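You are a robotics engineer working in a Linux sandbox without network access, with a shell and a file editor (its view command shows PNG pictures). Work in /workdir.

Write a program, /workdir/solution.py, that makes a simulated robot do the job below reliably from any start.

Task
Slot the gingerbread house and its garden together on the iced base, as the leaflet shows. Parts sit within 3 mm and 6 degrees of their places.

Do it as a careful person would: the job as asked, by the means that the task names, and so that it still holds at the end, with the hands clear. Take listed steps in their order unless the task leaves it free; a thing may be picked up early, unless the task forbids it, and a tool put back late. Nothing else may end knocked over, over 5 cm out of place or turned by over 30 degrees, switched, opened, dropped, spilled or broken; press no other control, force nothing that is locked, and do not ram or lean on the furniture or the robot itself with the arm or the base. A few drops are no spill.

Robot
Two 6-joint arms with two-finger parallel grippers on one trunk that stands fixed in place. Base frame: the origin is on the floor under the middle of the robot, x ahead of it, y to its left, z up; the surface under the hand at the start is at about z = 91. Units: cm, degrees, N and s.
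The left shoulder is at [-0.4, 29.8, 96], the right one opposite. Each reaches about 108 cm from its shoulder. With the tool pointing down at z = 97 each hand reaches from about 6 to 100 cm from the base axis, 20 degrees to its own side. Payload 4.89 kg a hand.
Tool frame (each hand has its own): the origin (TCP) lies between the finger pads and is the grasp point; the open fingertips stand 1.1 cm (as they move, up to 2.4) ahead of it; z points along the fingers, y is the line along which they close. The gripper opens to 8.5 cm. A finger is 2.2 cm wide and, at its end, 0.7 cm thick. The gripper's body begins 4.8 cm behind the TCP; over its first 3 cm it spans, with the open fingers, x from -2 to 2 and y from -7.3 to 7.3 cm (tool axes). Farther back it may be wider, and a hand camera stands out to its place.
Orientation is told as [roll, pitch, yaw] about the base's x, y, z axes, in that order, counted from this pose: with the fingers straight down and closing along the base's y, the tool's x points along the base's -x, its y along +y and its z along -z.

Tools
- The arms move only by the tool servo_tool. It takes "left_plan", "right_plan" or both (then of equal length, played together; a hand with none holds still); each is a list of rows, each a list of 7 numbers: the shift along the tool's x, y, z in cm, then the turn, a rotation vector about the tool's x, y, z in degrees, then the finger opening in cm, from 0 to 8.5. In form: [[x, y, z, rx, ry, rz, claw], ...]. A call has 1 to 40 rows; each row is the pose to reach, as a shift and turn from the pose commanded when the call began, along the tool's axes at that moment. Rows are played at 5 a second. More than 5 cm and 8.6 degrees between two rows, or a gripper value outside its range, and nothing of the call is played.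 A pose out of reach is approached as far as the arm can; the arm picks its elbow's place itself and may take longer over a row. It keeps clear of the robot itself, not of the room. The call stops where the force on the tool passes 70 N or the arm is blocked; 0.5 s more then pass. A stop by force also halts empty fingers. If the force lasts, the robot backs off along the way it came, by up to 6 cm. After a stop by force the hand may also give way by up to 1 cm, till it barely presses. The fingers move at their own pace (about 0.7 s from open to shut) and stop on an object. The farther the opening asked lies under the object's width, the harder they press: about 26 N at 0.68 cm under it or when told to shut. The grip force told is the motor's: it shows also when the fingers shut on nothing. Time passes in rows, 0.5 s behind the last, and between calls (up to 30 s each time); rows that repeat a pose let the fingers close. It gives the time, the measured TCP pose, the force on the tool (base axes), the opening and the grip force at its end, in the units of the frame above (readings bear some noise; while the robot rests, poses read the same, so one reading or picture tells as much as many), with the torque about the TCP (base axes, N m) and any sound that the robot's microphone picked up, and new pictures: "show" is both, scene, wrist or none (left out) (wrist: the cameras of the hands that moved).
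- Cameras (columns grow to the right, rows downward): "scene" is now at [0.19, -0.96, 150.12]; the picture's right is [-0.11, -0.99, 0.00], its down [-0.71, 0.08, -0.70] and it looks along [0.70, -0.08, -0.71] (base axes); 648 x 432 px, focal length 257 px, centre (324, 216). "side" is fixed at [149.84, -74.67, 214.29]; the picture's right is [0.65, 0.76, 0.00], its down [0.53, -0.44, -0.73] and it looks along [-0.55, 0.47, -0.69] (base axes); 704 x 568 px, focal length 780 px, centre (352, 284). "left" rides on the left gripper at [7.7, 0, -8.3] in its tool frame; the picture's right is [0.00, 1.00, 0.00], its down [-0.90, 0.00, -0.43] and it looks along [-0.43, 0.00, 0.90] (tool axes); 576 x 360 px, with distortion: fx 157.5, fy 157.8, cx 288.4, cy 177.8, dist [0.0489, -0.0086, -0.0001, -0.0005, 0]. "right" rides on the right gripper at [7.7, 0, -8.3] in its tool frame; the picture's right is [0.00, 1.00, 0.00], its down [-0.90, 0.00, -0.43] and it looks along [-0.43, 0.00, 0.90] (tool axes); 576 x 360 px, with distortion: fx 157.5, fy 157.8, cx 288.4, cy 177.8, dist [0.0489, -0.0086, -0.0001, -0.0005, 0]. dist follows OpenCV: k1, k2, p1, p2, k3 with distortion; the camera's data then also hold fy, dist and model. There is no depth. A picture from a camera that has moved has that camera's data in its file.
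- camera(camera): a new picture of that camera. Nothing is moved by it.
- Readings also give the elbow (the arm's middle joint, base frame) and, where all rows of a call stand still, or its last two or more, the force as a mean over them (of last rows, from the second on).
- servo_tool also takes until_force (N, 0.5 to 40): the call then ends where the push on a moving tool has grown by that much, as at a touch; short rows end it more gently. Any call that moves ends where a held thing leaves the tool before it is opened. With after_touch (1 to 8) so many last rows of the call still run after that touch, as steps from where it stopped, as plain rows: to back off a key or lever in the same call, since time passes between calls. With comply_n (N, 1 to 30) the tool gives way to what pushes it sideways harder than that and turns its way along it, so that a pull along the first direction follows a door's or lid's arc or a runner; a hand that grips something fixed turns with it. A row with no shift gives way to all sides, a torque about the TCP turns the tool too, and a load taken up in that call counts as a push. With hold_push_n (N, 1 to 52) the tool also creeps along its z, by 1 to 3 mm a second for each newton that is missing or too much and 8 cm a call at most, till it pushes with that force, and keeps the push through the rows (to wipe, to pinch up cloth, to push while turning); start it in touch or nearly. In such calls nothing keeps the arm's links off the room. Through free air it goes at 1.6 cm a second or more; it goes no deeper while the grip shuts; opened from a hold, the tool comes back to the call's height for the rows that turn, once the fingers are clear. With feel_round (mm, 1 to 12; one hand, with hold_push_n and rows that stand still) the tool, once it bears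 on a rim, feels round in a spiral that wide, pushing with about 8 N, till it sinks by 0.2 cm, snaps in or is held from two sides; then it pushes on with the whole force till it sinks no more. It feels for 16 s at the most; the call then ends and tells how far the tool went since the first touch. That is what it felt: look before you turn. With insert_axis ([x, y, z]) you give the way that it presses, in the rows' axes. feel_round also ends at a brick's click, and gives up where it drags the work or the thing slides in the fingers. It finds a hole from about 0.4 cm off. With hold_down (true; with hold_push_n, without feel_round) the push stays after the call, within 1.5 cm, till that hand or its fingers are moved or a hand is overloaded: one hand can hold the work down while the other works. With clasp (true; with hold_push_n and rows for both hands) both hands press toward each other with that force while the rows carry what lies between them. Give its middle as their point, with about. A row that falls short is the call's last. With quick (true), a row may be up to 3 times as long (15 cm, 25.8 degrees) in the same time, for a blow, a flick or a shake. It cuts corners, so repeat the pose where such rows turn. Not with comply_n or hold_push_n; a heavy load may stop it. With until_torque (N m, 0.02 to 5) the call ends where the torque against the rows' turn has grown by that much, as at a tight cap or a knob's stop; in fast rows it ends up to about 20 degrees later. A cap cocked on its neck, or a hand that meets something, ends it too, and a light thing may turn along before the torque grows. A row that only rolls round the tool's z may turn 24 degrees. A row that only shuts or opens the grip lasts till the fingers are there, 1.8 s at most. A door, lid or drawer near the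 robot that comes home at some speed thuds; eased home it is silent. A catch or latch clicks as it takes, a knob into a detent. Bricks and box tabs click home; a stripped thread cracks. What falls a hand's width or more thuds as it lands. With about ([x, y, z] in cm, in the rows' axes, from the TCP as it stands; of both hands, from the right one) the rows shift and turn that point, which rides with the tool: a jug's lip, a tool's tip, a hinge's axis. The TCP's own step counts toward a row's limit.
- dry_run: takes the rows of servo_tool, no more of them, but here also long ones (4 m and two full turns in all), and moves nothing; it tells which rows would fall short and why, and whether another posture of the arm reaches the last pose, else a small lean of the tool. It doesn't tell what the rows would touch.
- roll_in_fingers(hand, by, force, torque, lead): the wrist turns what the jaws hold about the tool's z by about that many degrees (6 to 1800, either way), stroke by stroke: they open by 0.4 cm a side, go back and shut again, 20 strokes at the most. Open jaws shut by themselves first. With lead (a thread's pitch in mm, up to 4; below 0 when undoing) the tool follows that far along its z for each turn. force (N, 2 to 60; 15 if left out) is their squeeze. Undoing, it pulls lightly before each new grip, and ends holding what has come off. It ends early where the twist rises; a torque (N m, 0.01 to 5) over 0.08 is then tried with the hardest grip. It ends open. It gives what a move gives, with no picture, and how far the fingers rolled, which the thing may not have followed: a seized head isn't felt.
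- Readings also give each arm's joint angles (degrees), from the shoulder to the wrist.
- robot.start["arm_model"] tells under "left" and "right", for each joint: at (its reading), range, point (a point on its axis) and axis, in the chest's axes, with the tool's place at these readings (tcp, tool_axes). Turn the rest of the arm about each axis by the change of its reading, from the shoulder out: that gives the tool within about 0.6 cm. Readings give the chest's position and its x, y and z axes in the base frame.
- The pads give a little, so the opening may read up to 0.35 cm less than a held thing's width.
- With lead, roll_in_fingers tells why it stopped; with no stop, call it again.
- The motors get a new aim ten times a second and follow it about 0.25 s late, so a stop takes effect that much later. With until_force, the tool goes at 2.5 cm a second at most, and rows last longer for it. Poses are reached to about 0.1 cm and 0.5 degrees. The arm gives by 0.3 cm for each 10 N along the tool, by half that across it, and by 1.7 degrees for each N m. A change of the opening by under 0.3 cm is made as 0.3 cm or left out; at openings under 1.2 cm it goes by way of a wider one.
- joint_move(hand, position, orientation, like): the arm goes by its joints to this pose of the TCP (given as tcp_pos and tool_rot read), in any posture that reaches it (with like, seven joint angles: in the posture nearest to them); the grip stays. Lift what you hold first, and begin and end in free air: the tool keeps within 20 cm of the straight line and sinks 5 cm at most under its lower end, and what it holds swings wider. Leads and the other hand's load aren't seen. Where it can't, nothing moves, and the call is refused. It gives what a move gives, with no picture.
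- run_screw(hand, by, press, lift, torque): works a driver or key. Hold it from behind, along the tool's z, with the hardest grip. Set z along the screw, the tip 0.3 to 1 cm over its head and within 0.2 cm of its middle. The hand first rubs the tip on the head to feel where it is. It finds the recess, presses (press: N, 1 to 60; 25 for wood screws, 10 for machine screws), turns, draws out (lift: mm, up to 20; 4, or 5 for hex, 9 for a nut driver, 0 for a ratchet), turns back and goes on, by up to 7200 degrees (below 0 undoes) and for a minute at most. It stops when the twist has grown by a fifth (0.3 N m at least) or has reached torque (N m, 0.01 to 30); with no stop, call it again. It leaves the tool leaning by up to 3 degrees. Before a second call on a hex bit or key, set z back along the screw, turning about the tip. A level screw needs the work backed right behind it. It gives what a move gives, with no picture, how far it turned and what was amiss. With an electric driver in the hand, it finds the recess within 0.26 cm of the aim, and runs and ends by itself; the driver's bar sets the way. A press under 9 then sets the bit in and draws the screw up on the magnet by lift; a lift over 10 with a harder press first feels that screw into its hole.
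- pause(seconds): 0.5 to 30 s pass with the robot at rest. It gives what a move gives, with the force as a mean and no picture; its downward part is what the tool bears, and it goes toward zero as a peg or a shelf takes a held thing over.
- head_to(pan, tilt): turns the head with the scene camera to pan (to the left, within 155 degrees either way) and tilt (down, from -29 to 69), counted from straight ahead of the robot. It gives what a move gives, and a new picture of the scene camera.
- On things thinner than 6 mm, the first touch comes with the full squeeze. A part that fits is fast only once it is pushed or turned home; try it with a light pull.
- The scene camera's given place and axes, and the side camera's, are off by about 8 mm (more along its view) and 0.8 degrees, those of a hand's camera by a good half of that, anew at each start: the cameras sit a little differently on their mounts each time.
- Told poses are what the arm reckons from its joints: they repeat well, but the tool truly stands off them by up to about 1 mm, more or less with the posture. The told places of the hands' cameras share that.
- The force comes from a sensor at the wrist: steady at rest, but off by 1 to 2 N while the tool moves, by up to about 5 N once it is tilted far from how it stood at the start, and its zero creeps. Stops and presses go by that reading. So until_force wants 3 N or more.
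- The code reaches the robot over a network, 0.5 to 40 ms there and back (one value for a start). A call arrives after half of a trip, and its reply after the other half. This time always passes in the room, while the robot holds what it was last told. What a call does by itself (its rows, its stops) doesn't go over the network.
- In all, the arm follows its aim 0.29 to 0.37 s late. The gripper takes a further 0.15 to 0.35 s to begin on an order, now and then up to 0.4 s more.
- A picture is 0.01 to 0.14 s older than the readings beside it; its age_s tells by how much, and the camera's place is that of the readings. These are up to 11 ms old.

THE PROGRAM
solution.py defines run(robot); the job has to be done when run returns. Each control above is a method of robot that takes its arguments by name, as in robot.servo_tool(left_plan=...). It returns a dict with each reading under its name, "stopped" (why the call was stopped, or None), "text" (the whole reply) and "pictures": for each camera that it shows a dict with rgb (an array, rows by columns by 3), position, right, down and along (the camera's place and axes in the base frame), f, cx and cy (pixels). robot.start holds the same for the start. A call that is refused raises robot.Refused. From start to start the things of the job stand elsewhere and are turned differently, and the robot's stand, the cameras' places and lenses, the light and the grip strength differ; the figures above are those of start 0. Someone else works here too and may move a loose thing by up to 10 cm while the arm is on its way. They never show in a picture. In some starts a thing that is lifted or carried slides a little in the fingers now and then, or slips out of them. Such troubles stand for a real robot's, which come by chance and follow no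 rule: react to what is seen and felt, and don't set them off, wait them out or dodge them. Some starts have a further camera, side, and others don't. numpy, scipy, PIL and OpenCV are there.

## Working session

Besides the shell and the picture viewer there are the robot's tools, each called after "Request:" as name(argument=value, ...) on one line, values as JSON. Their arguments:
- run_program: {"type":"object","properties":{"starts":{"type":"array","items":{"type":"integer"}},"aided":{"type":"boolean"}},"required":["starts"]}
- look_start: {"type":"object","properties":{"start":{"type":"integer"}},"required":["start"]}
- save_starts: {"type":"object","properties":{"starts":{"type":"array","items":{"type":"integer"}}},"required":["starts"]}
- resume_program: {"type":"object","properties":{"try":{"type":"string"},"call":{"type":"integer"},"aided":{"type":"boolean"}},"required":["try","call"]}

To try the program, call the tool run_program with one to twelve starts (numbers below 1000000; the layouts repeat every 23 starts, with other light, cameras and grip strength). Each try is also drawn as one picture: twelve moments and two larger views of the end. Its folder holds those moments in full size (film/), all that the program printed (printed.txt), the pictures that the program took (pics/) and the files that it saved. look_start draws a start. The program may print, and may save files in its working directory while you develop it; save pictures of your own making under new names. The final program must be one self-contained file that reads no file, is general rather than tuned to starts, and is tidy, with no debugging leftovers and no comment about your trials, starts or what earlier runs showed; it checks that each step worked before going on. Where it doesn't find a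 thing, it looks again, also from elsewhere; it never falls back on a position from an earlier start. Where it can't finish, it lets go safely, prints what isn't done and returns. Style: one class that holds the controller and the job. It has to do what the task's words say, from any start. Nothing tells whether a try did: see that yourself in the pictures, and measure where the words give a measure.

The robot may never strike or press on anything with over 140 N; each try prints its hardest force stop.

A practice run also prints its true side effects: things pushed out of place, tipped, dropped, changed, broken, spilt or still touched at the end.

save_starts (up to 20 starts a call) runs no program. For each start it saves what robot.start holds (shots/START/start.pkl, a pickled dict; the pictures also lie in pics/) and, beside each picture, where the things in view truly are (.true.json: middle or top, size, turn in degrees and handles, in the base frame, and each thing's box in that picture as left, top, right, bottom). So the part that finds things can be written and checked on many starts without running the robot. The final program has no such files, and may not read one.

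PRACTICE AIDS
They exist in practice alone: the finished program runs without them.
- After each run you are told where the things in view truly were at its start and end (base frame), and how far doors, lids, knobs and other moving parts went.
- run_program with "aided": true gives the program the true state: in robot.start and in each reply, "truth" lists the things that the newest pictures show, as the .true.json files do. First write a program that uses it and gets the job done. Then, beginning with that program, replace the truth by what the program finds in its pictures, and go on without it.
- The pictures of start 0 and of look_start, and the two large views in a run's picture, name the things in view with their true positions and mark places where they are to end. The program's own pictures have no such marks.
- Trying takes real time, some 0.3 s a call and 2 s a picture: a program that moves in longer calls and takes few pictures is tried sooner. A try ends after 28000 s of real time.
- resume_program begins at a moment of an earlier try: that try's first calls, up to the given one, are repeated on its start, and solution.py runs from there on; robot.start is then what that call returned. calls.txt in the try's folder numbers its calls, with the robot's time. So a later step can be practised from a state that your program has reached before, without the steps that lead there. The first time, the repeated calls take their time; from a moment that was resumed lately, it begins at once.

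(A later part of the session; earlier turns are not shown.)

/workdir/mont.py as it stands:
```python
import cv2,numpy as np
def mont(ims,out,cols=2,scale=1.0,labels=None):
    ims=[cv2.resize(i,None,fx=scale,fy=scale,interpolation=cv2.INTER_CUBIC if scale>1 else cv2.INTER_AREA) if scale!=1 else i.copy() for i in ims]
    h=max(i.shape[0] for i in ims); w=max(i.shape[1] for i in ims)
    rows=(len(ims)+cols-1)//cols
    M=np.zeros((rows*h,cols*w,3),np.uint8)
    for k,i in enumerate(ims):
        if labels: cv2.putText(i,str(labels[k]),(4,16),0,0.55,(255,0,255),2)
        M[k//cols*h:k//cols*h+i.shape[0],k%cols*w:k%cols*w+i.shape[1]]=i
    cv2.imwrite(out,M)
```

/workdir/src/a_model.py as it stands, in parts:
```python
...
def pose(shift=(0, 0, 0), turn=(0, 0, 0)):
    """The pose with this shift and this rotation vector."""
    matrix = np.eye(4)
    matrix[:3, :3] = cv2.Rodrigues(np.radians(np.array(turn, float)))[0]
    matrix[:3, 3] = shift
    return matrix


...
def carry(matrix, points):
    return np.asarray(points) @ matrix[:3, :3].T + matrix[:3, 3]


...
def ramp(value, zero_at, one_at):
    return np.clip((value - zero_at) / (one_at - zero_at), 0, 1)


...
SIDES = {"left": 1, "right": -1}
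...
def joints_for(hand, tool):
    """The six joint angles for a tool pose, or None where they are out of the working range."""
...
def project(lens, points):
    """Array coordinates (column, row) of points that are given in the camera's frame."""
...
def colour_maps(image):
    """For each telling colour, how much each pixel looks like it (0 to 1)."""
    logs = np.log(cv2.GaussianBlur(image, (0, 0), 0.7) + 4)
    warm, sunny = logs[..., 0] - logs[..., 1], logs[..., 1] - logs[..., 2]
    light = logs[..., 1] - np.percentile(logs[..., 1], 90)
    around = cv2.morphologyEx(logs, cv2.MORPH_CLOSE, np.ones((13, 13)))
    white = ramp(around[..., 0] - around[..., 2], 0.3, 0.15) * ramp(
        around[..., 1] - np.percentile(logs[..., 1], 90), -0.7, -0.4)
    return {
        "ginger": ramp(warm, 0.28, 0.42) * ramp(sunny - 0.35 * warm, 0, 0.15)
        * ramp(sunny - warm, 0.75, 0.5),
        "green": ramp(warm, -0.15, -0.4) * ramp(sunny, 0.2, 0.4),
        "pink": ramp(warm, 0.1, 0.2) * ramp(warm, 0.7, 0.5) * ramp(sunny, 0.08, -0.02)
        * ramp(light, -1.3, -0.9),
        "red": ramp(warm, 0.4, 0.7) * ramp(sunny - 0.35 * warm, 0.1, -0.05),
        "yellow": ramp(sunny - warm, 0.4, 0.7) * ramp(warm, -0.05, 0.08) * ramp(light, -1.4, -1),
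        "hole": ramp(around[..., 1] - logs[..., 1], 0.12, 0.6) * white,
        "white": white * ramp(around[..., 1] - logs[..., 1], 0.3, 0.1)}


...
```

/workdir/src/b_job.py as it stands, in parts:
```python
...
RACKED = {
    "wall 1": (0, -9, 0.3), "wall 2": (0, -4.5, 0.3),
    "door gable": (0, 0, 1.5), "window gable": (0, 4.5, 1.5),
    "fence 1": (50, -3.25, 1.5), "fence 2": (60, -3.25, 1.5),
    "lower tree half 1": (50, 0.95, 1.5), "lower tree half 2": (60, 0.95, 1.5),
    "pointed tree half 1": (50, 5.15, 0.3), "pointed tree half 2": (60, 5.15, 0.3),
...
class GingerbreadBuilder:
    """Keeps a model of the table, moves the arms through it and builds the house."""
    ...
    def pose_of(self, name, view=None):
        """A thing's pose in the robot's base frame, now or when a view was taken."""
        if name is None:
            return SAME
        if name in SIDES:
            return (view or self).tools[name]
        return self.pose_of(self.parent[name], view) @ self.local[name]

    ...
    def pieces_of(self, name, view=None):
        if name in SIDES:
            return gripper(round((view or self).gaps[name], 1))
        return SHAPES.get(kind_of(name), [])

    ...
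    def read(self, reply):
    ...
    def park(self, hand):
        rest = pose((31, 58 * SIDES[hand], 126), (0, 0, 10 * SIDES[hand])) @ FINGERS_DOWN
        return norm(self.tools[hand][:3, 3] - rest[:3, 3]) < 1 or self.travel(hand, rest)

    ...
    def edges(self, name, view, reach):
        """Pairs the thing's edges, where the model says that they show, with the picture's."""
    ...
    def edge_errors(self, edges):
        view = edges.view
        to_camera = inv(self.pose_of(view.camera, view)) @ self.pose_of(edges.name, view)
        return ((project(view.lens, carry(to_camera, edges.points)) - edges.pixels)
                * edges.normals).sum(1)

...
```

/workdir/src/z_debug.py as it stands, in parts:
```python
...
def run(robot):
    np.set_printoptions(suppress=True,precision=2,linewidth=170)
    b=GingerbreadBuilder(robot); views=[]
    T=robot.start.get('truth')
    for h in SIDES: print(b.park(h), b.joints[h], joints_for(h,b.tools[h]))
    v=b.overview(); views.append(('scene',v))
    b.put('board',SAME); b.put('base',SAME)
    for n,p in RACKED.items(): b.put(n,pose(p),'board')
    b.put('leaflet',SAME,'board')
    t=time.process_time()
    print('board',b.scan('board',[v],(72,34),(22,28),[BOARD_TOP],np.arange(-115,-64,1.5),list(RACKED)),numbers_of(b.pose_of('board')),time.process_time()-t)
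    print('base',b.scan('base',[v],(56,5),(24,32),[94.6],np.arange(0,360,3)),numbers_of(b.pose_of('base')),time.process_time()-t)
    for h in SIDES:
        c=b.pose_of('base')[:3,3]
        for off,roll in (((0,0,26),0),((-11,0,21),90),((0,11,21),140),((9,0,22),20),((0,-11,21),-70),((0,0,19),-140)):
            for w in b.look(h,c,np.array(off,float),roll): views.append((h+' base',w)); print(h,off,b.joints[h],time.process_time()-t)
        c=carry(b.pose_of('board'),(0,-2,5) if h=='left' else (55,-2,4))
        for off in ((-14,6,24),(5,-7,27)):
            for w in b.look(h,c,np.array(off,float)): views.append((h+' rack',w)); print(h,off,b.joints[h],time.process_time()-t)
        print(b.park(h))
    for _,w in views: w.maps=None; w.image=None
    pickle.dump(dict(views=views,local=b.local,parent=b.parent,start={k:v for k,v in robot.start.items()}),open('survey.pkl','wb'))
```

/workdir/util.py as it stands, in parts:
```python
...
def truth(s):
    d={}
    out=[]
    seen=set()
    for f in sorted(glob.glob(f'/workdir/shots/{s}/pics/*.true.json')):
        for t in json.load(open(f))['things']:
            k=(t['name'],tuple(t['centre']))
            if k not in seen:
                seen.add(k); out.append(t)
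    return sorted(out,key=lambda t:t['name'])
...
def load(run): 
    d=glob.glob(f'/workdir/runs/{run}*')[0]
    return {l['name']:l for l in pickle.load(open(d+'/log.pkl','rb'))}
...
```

Request:
run_program(starts=[0,15])

```text
start 0: the program ran to its end; ended at 144 s after 45 calls; force stops 0; side effects: none; picture: runs/009_start0/film.png
truly, at the start (base frame, cm): iced base middle [52.3, 0.2, 93.4], turned 46.0 degrees; window gable middle [75.8, 28.3, 99.1], turned -86.0 degrees; door gable middle [71.3, 28.0, 99.1], turned -86.0 degrees; gingerbread wall middle [66.8, 27.7, 95.5], turned -86.0 degrees; gingerbread roof middle [46.6, 26.1, 93.5], turned -97.0 degrees; gingerbread wall middle [62.3, 27.4, 95.5], turned -86.0 degrees; gingerbread roof middle [52.2, -37.9, 93.5], turned -70.0 degrees; candy stick middle [62.4, -27.7, 93.6], turned 4.0 degrees; lower tree half middle [75.4, -21.8, 96.9], turned -86.0 degrees; lower tree half middle [76.1, -31.8, 96.9], turned -86.0 degrees; pointed tree half middle [79.6, -21.6, 97.4], turned -86.0 degrees; pointed tree half middle [80.3, -31.6, 97.4], turned -86.0 degrees; gingerbread fence middle [71.2, -22.1, 94.8], turned -86.0 degrees; gingerbread fence middle [71.9, -32.1, 94.8], turned -86.0 degrees; red lollipop middle [81.2, 6.3, 94.2], turned 178.0 degrees; yellow lollipop middle [48.7, -25.5, 92.5], turned 42.0 degrees
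truly, at the end (base frame, cm): iced base middle [52.3, 0.2, 93.4], turned 46.0 degrees; window gable middle [75.8, 28.3, 99.1], turned -86.0 degrees; door gable middle [71.3, 28.0, 99.1], turned -86.0 degrees; gingerbread wall middle [66.8, 27.7, 95.5], turned -86.0 degrees; gingerbread roof middle [46.6, 26.1, 93.5], turned -97.0 degrees; gingerbread wall middle [62.3, 27.4, 95.5], turned -86.0 degrees; gingerbread roof middle [52.2, -37.9, 93.5], turned -70.0 degrees; candy stick middle [62.4, -27.7, 93.6], turned 4.0 degrees; lower tree half middle [75.4, -21.8, 96.9], turned -86.0 degrees; lower tree half middle [76.1, -31.8, 96.9], turned -86.0 degrees; pointed tree half middle [79.6, -21.6, 97.4], turned -86.0 degrees; pointed tree half middle [80.3, -31.6, 97.4], turned -86.0 degrees; gingerbread fence middle [71.2, -22.1, 94.8], turned -86.0 degrees; gingerbread fence middle [71.9, -32.1, 94.8], turned -86.0 degrees; red lollipop middle [81.2, 6.3, 94.2], turned 178.0 degrees; yellow lollipop middle [48.7, -25.5, 92.5], turned 42.0 degrees
True [-59.5 -27.   92.5  65.7  89.9 -49.6] [-59.72 -27.32  92.52  65.47  89.83 -49.92]
True [-58.3 -26.5  92.2  65.8  90.3 -48.4] [-58.78 -26.61  92.21  65.68  90.21 -48.88]
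board 0.42064816 [ 74.8  30.   92.2   0.    0.  -89.5] 0.46263628
base 0.75094175 [52.4  1.  94.6  0.   0.  48. ] 0.663318768
left (0, 0, 26) [ 32.2  26.3  60.2  86.5  90.  -27.8] 1.401885825
left (-11, 0, 21) [ 32.2   2.1 102.5 128.3 104.4  59.1] 1.5038197919999998
left (0, 11, 21) [  8.2  -7.3 113.6 110.4  62.7 159.4] 1.616015521
left (9, 0, 22) [18.8 40.4 43.7 63.1 83.1 47.4] 1.7383144599999998
left (0, -11, 21) [ 47.   41.8  44.6  65.4 108.5 -69.6] 1.8666305579999998
left (0, 0, 19) [  35.4   13.8   87.6  101.2   89.7 -114.4] 1.949991656
left (-14, 6, 24) [ -4.1  -5.  105.5 129.6  75.8 -93.9] 2.088861551
left (5, -7, 27) [  10.8   34.9   38.8   60.8  102.  -139.1] 2.1841576579999997
True
right (0, 0, 26) [27.3 26.1 60.9 87.1 89.8 27.3] 2.5658934959999997
right (-11, 0, 21) [ 34.    4.1 100.2 127.7 105.   60.8] 2.647975922
right (0, 11, 21) [ 41.3  28.3  58.   67.1 110.3 165. ] 2.7695823109999997
right (9, 0, 22) [22.6 49.1 29.2 57.6 81.7 21.3] 2.911473198
right (0, -11, 21) [ 20.3   8.2  91.8 110.2  64.2 -67.7] 3.028167137
right (0, 0, 19) [  34.5   11.1   91.   101.9   89.9 -145.2] 3.134215401
right (-14, 6, 24) [  21.4    3.2  106.4  134.2  112.2 -130.3] 3.246246733
right (5, -7, 27) [  -2.9   28.6   48.3   65.6   76.4 -153.1] 3.344504315
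True

start 15: the program ran to its end; ended at 134 s after 43 calls; force stops 0; side effects: none; picture: runs/009_start15/film.png
truly, at the start (base frame, cm): iced base middle [47.4, 11.4, 93.3], turned 85.0 degrees; window gable middle [79.7, 29.8, 99.1], turned -94.0 degrees; door gable middle [75.2, 30.1, 99.1], turned -94.0 degrees; gingerbread wall middle [70.8, 30.4, 95.5], turned -94.0 degrees; gingerbread roof middle [48.9, 33.3, 93.4], turned -93.0 degrees; gingerbread wall middle [66.3, 30.7, 95.5], turned -94.0 degrees; gingerbread roof middle [48.4, -31.4, 93.5], turned -98.0 degrees; candy stick middle [59.4, -24.0, 93.6], turned -4.0 degrees; lower tree half middle [73.1, -19.8, 96.9], turned -94.0 degrees; lower tree half middle [72.5, -29.8, 96.9], turned -94.0 degrees; pointed tree half middle [77.3, -20.1, 97.4], turned -94.0 degrees; pointed tree half middle [76.7, -30.1, 97.4], turned -94.0 degrees; gingerbread fence middle [68.9, -19.6, 94.8], turned -94.0 degrees; gingerbread fence middle [68.3, -29.6, 94.8], turned -94.0 degrees; red lollipop middle [79.7, -34.7, 94.2], turned -160.0 degrees; yellow lollipop middle [63.7, -13.0, 93.0], turned 125.0 degrees
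truly, at the end (base frame, cm): iced base middle [47.4, 11.4, 93.3], turned 85.0 degrees; window gable middle [79.7, 29.8, 99.1], turned -94.0 degrees; door gable middle [75.2, 30.1, 99.1], turned -94.0 degrees; gingerbread wall middle [70.8, 30.4, 95.5], turned -94.0 degrees; gingerbread roof middle [48.9, 33.3, 93.4], turned -93.0 degrees; gingerbread wall middle [66.3, 30.7, 95.5], turned -94.0 degrees; gingerbread roof middle [48.4, -31.4, 93.5], turned -98.0 degrees; candy stick middle [59.4, -24.0, 93.6], turned -4.0 degrees; lower tree half middle [73.1, -19.8, 96.9], turned -94.0 degrees; lower tree half middle [72.5, -29.8, 96.9], turned -94.0 degrees; pointed tree half middle [77.3, -20.1, 97.4], turned -94.0 degrees; pointed tree half middle [76.7, -30.1, 97.4], turned -94.0 degrees; gingerbread fence middle [68.9, -19.6, 94.8], turned -94.0 degrees; gingerbread fence middle [68.3, -29.6, 94.8], turned -94.0 degrees; red lollipop middle [79.7, -34.7, 94.2], turned -160.0 degrees; yellow lollipop middle [63.7, -13.0, 93.0], turned 125.0 degrees
True [-59.4 -26.8  92.3  65.5  89.8 -49.5] [-59.57 -27.1   92.32  65.34  89.85 -49.67]
True [-59.1 -26.7  92.1  65.4  90.  -49.4] [-59.61 -26.9   92.21  65.3   89.86 -49.91]
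board 0.36907676 [ 78.4  31.6  92.2  -0.   -0.  -95.5] 0.534767399
base 0.62728614 [47.6 12.2 94.6  0.   0.  87. ] 0.725948873
left (0, 0, 26) [17.6  9.8 82.6 92.  90.1 17.6] 0.908212543
left (-11, 0, 21) [ 18.9 -24.5 128.4 130.2  98.6 107. ] 1.1204426079999998
left (0, 11, 21) [ -8.7 -20.7 121.1  95.8  62.9 140.3] 1.193860291
left (9, 0, 22) [11.  25.5 67.2 70.8 85.8 40.5] 1.3055509239999998
left (0, -11, 21) [ 43.3  22.9  74.9  77.9 109.7 -73.2] 1.4367326660000002
left (0, 0, 19) [  27.7   -1.8  105.   103.1   90.  -122.7] 1.521928177
left (-14, 6, 24) [  -7.6   -4.8  108.4  132.1   74.3 -127. ] 1.658485588
left (5, -7, 27) [   8.9   41.6   27.5   56.6  102.4 -141.2] 1.7722690830000003
True
right (0, 0, 26) [37.1 33.  50.2 83.2 90.  36.8] 2.178871839
right (-11, 0, 21) [ 46.6  12.3  89.9 121.8 109.8  73.1] 2.259819184
right (0, 11, 21) [ 47.8  43.8  31.5  53.9 108.3 141.3] 2.358655797
right (9, 0, 22) [29.1 47.6 31.7 59.6 79.1 57.3] 2.465392791
right (0, -11, 21) [ 32.7  13.8  86.3 115.4  67.  -54.4] 2.58898536
right (0, 0, 19) [  45.7   19.1   81.   100.3   89.7 -133.8] 2.695437755
right (-14, 6, 24) [  24.7    2.8  106.3  131.9  113.5 -127. ] 2.8262686550000002
right (5, -7, 27) [  -1.2   25.3   53.2   67.7   75.9 -151.6] 2.924575647
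True
```

```bash
cd /workdir; cat > dev.py <<'E'
import sys,glob,pickle,importlib,time
import numpy as np, cv2
from types import SimpleNamespace
sys.path.insert(0,'/workdir')
src=''.join(open(f'/workdir/src/{f}.py').read() for f in ('a_model','b_job'))
exec(compile(src,'core','exec'),globals())
from util import truth,start,load
from mont import mont
np.set_printoptions(suppress=True,precision=2,linewidth=170)
def survey(path):
    d=pickle.load(open(glob.glob(f'/workdir/runs/{path}')[0]+'/survey.pkl','rb'))
    b=GingerbreadBuilder(SimpleNamespace(start=d['start'])); b.local=d['local']; b.parent=d['parent']
    for _,v in d['views']: v.image=v.lens['rgb'].astype(np.float32)
    return b,d['views']
def overlay(b,v,names,reach=2,s=2,gain=1.0,crop=None,wire=False):
    im=cv2.resize(np.clip(v.image[:,:,::-1]*gain,0,255).astype(np.uint8),None,fx=s,fy=s,interpolation=cv2.INTER_CUBIC)
    allp=[]
    for n in names:
        tc=inv(b.pose_of(v.camera,v))@b.pose_of(n,v)
        if wire:
            for p in b.pieces_of(n,v):
                X=carry(tc,p.points); X=X[X[:,2]>0.5]
                for q in project(v.lens,X): cv2.circle(im,tuple(((q+.5)*s-.5).round().astype(int).tolist()),0,(0,255,255),-1); allp.append(q)
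            continue
        e=b.edges(n,v,reach)
        if not e: continue
        P=project(v.lens,carry(tc,e.points)); err=b.edge_errors(e)
        for p,q,r in zip(P,e.pixels,err):
            a=tuple(((p+.5)*s-.5).round().astype(int).tolist()); c=tuple(((q+.5)*s-.5).round().astype(int).tolist())
            cv2.line(im,a,c,(255,0,255),1); cv2.circle(im,a,0 if s<3 else 1,(0,255,0) if abs(r)<.8 else (0,0,255),-1); allp.append(p)
    if crop and allp:
        c=((np.min(allp,0)+np.max(allp,0))/2*s).astype(int); h=crop*s//2
        im=cv2.copyMakeBorder(im,h,h,h,h,0)[c[1]:c[1]+2*h,c[0]:c[0]+2*h]
    return im
def showmaps(v):
    m=colour_maps(v.image); im=np.zeros_like(v.image)
    for k,c in dict(ginger=(0,100,200),green=(0,255,0),pink=(255,0,255),red=(0,0,255),yellow=(0,255,255),hole=(255,100,0),white=(50,50,50)).items(): im+=m[k][...,None]*np.array(c,np.float32)
    return im.clip(0,255).astype(np.uint8)
E
python3 - <<'E'
from dev import *
ims=[]
for r in ('009_start0','009_start15'):
    b,V=survey(r); v=V[0][1]
    ims+=[overlay(b,v,list(RACKED)+['base','board','leaflet'],s=1.4,wire=True),cv2.resize(showmaps(v),None,fx=1.4,fy=1.4)]
mont(ims,'pics/a.png',2)
E
```

```text
(no output)
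```

View /workdir/pics/a.png

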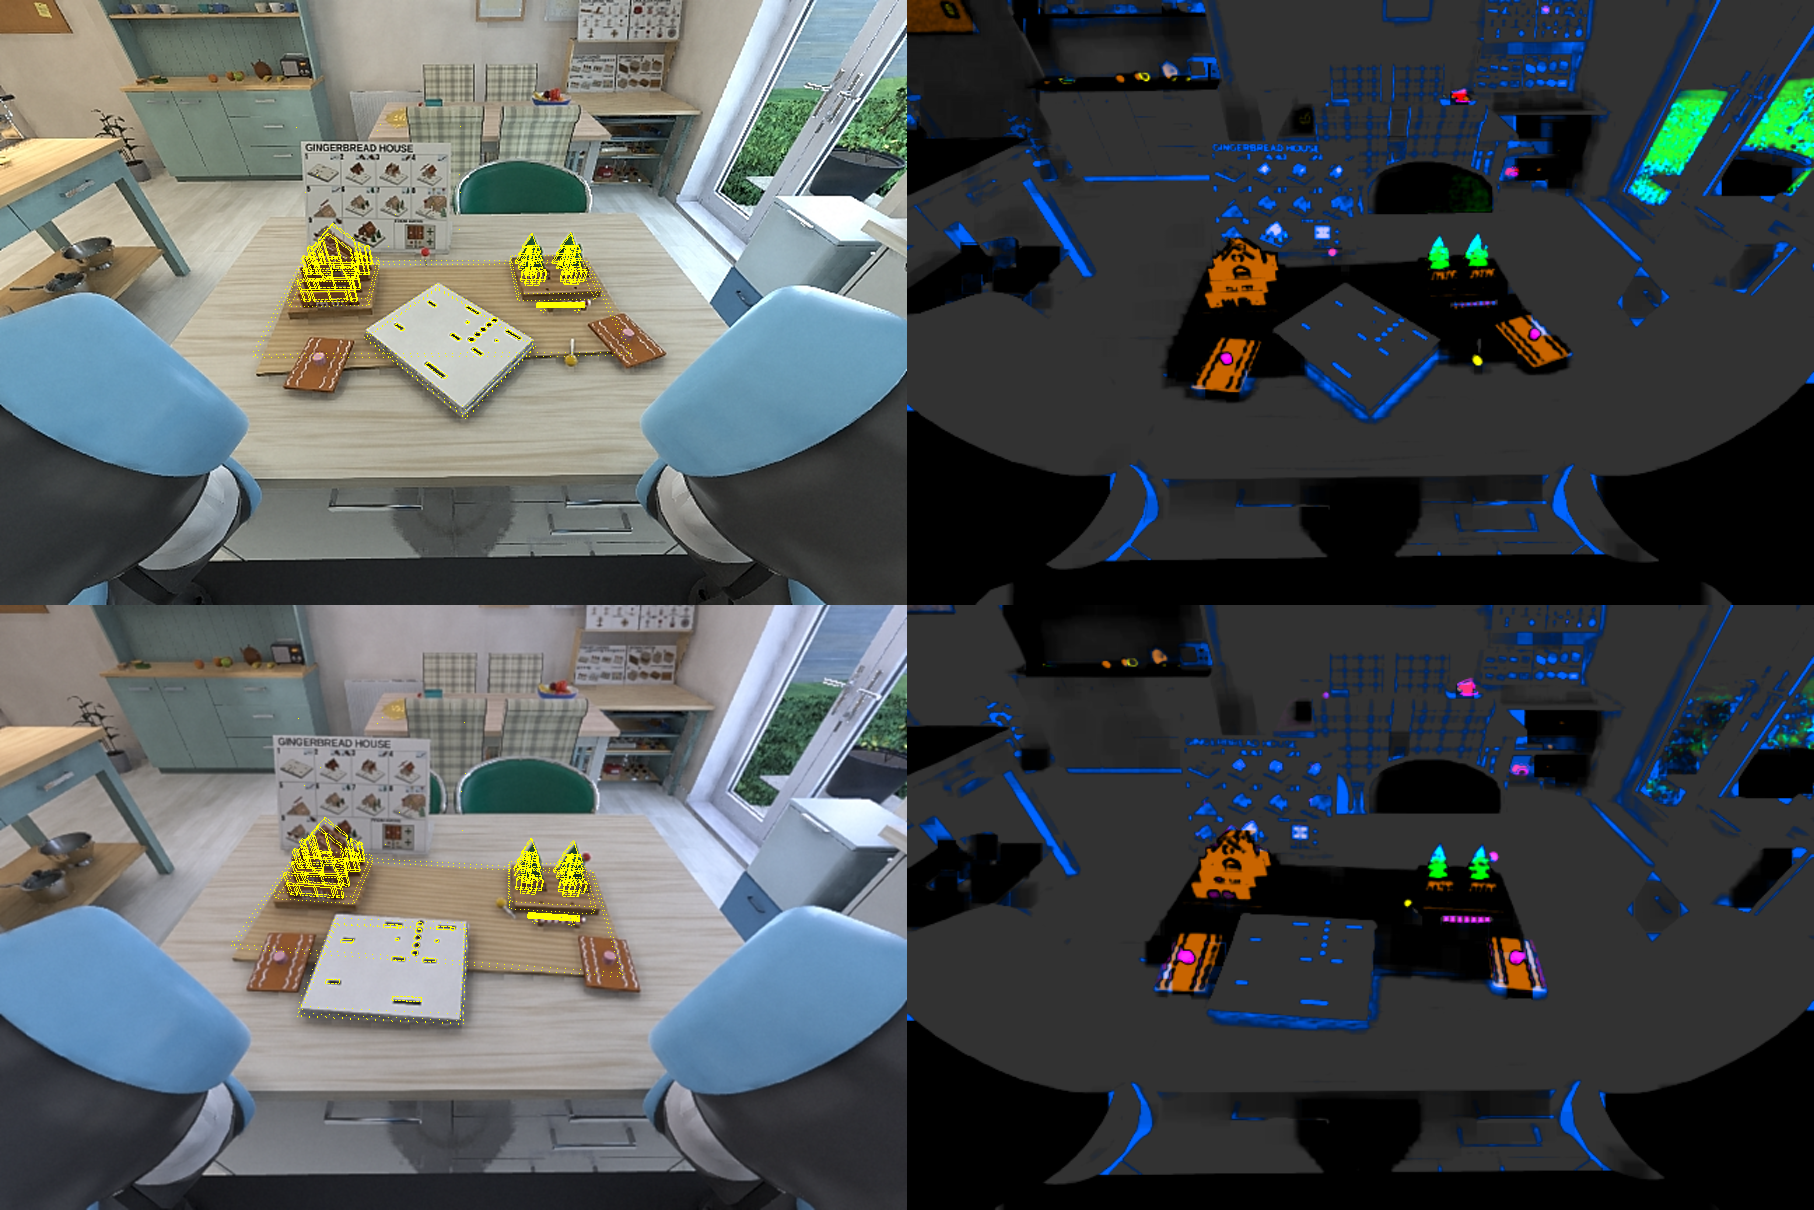

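```bash
cd /workdir; python3 - <<'E'
import re
s=open('src/b_job.py').read()
s=s.replace("rest = pose((31, 58 * SIDES[hand], 126), (0, 0, 10 * SIDES[hand]))","rest = pose((39, 64 * SIDES[hand], 127), (0, 0, 30 * SIDES[hand]))")
open('src/b_job.py','w').write(s)
s=open('src/a_model.py').read()
s=s.replace('''    return {
        "ginger": ramp(warm, 0.28, 0.42) * ramp(sunny - 0.35 * warm, 0, 0.15)
        * ramp(sunny - warm, 0.75, 0.5),
        "green": ramp(warm, -0.15, -0.4) * ramp(sunny, 0.2, 0.4),''','''
    def without_icing(share):
        return cv2.morphologyEx(share, cv2.MORPH_CLOSE, np.ones((7, 7)))

    return {
        "ginger": without_icing(ramp(warm, 0.28, 0.42) * ramp(sunny - 0.35 * warm, 0, 0.15)
                                * ramp(sunny - warm, 0.75, 0.5)),
        "green": without_icing(ramp(warm, -0.15, -0.4) * ramp(sunny, 0.2, 0.4)),''')
open('src/a_model.py','w').write(s)
s=open('src/z_debug.py').read()
s=s.replace("print(h,off,b.joints[h],time.process_time()-t)","pass").replace("print(b.park(h), b.joints[h], joints_for(h,b.tools[h]))","b.park(h)").replace("print(b.park(h))","b.park(h)")
s=s.replace("    for _,w in views: w.maps","    print(len(views))\n    for _,w in views: w.maps")
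open('src/z_debug.py','w').write(s)
E
./mk
```

```text
(no output)
```

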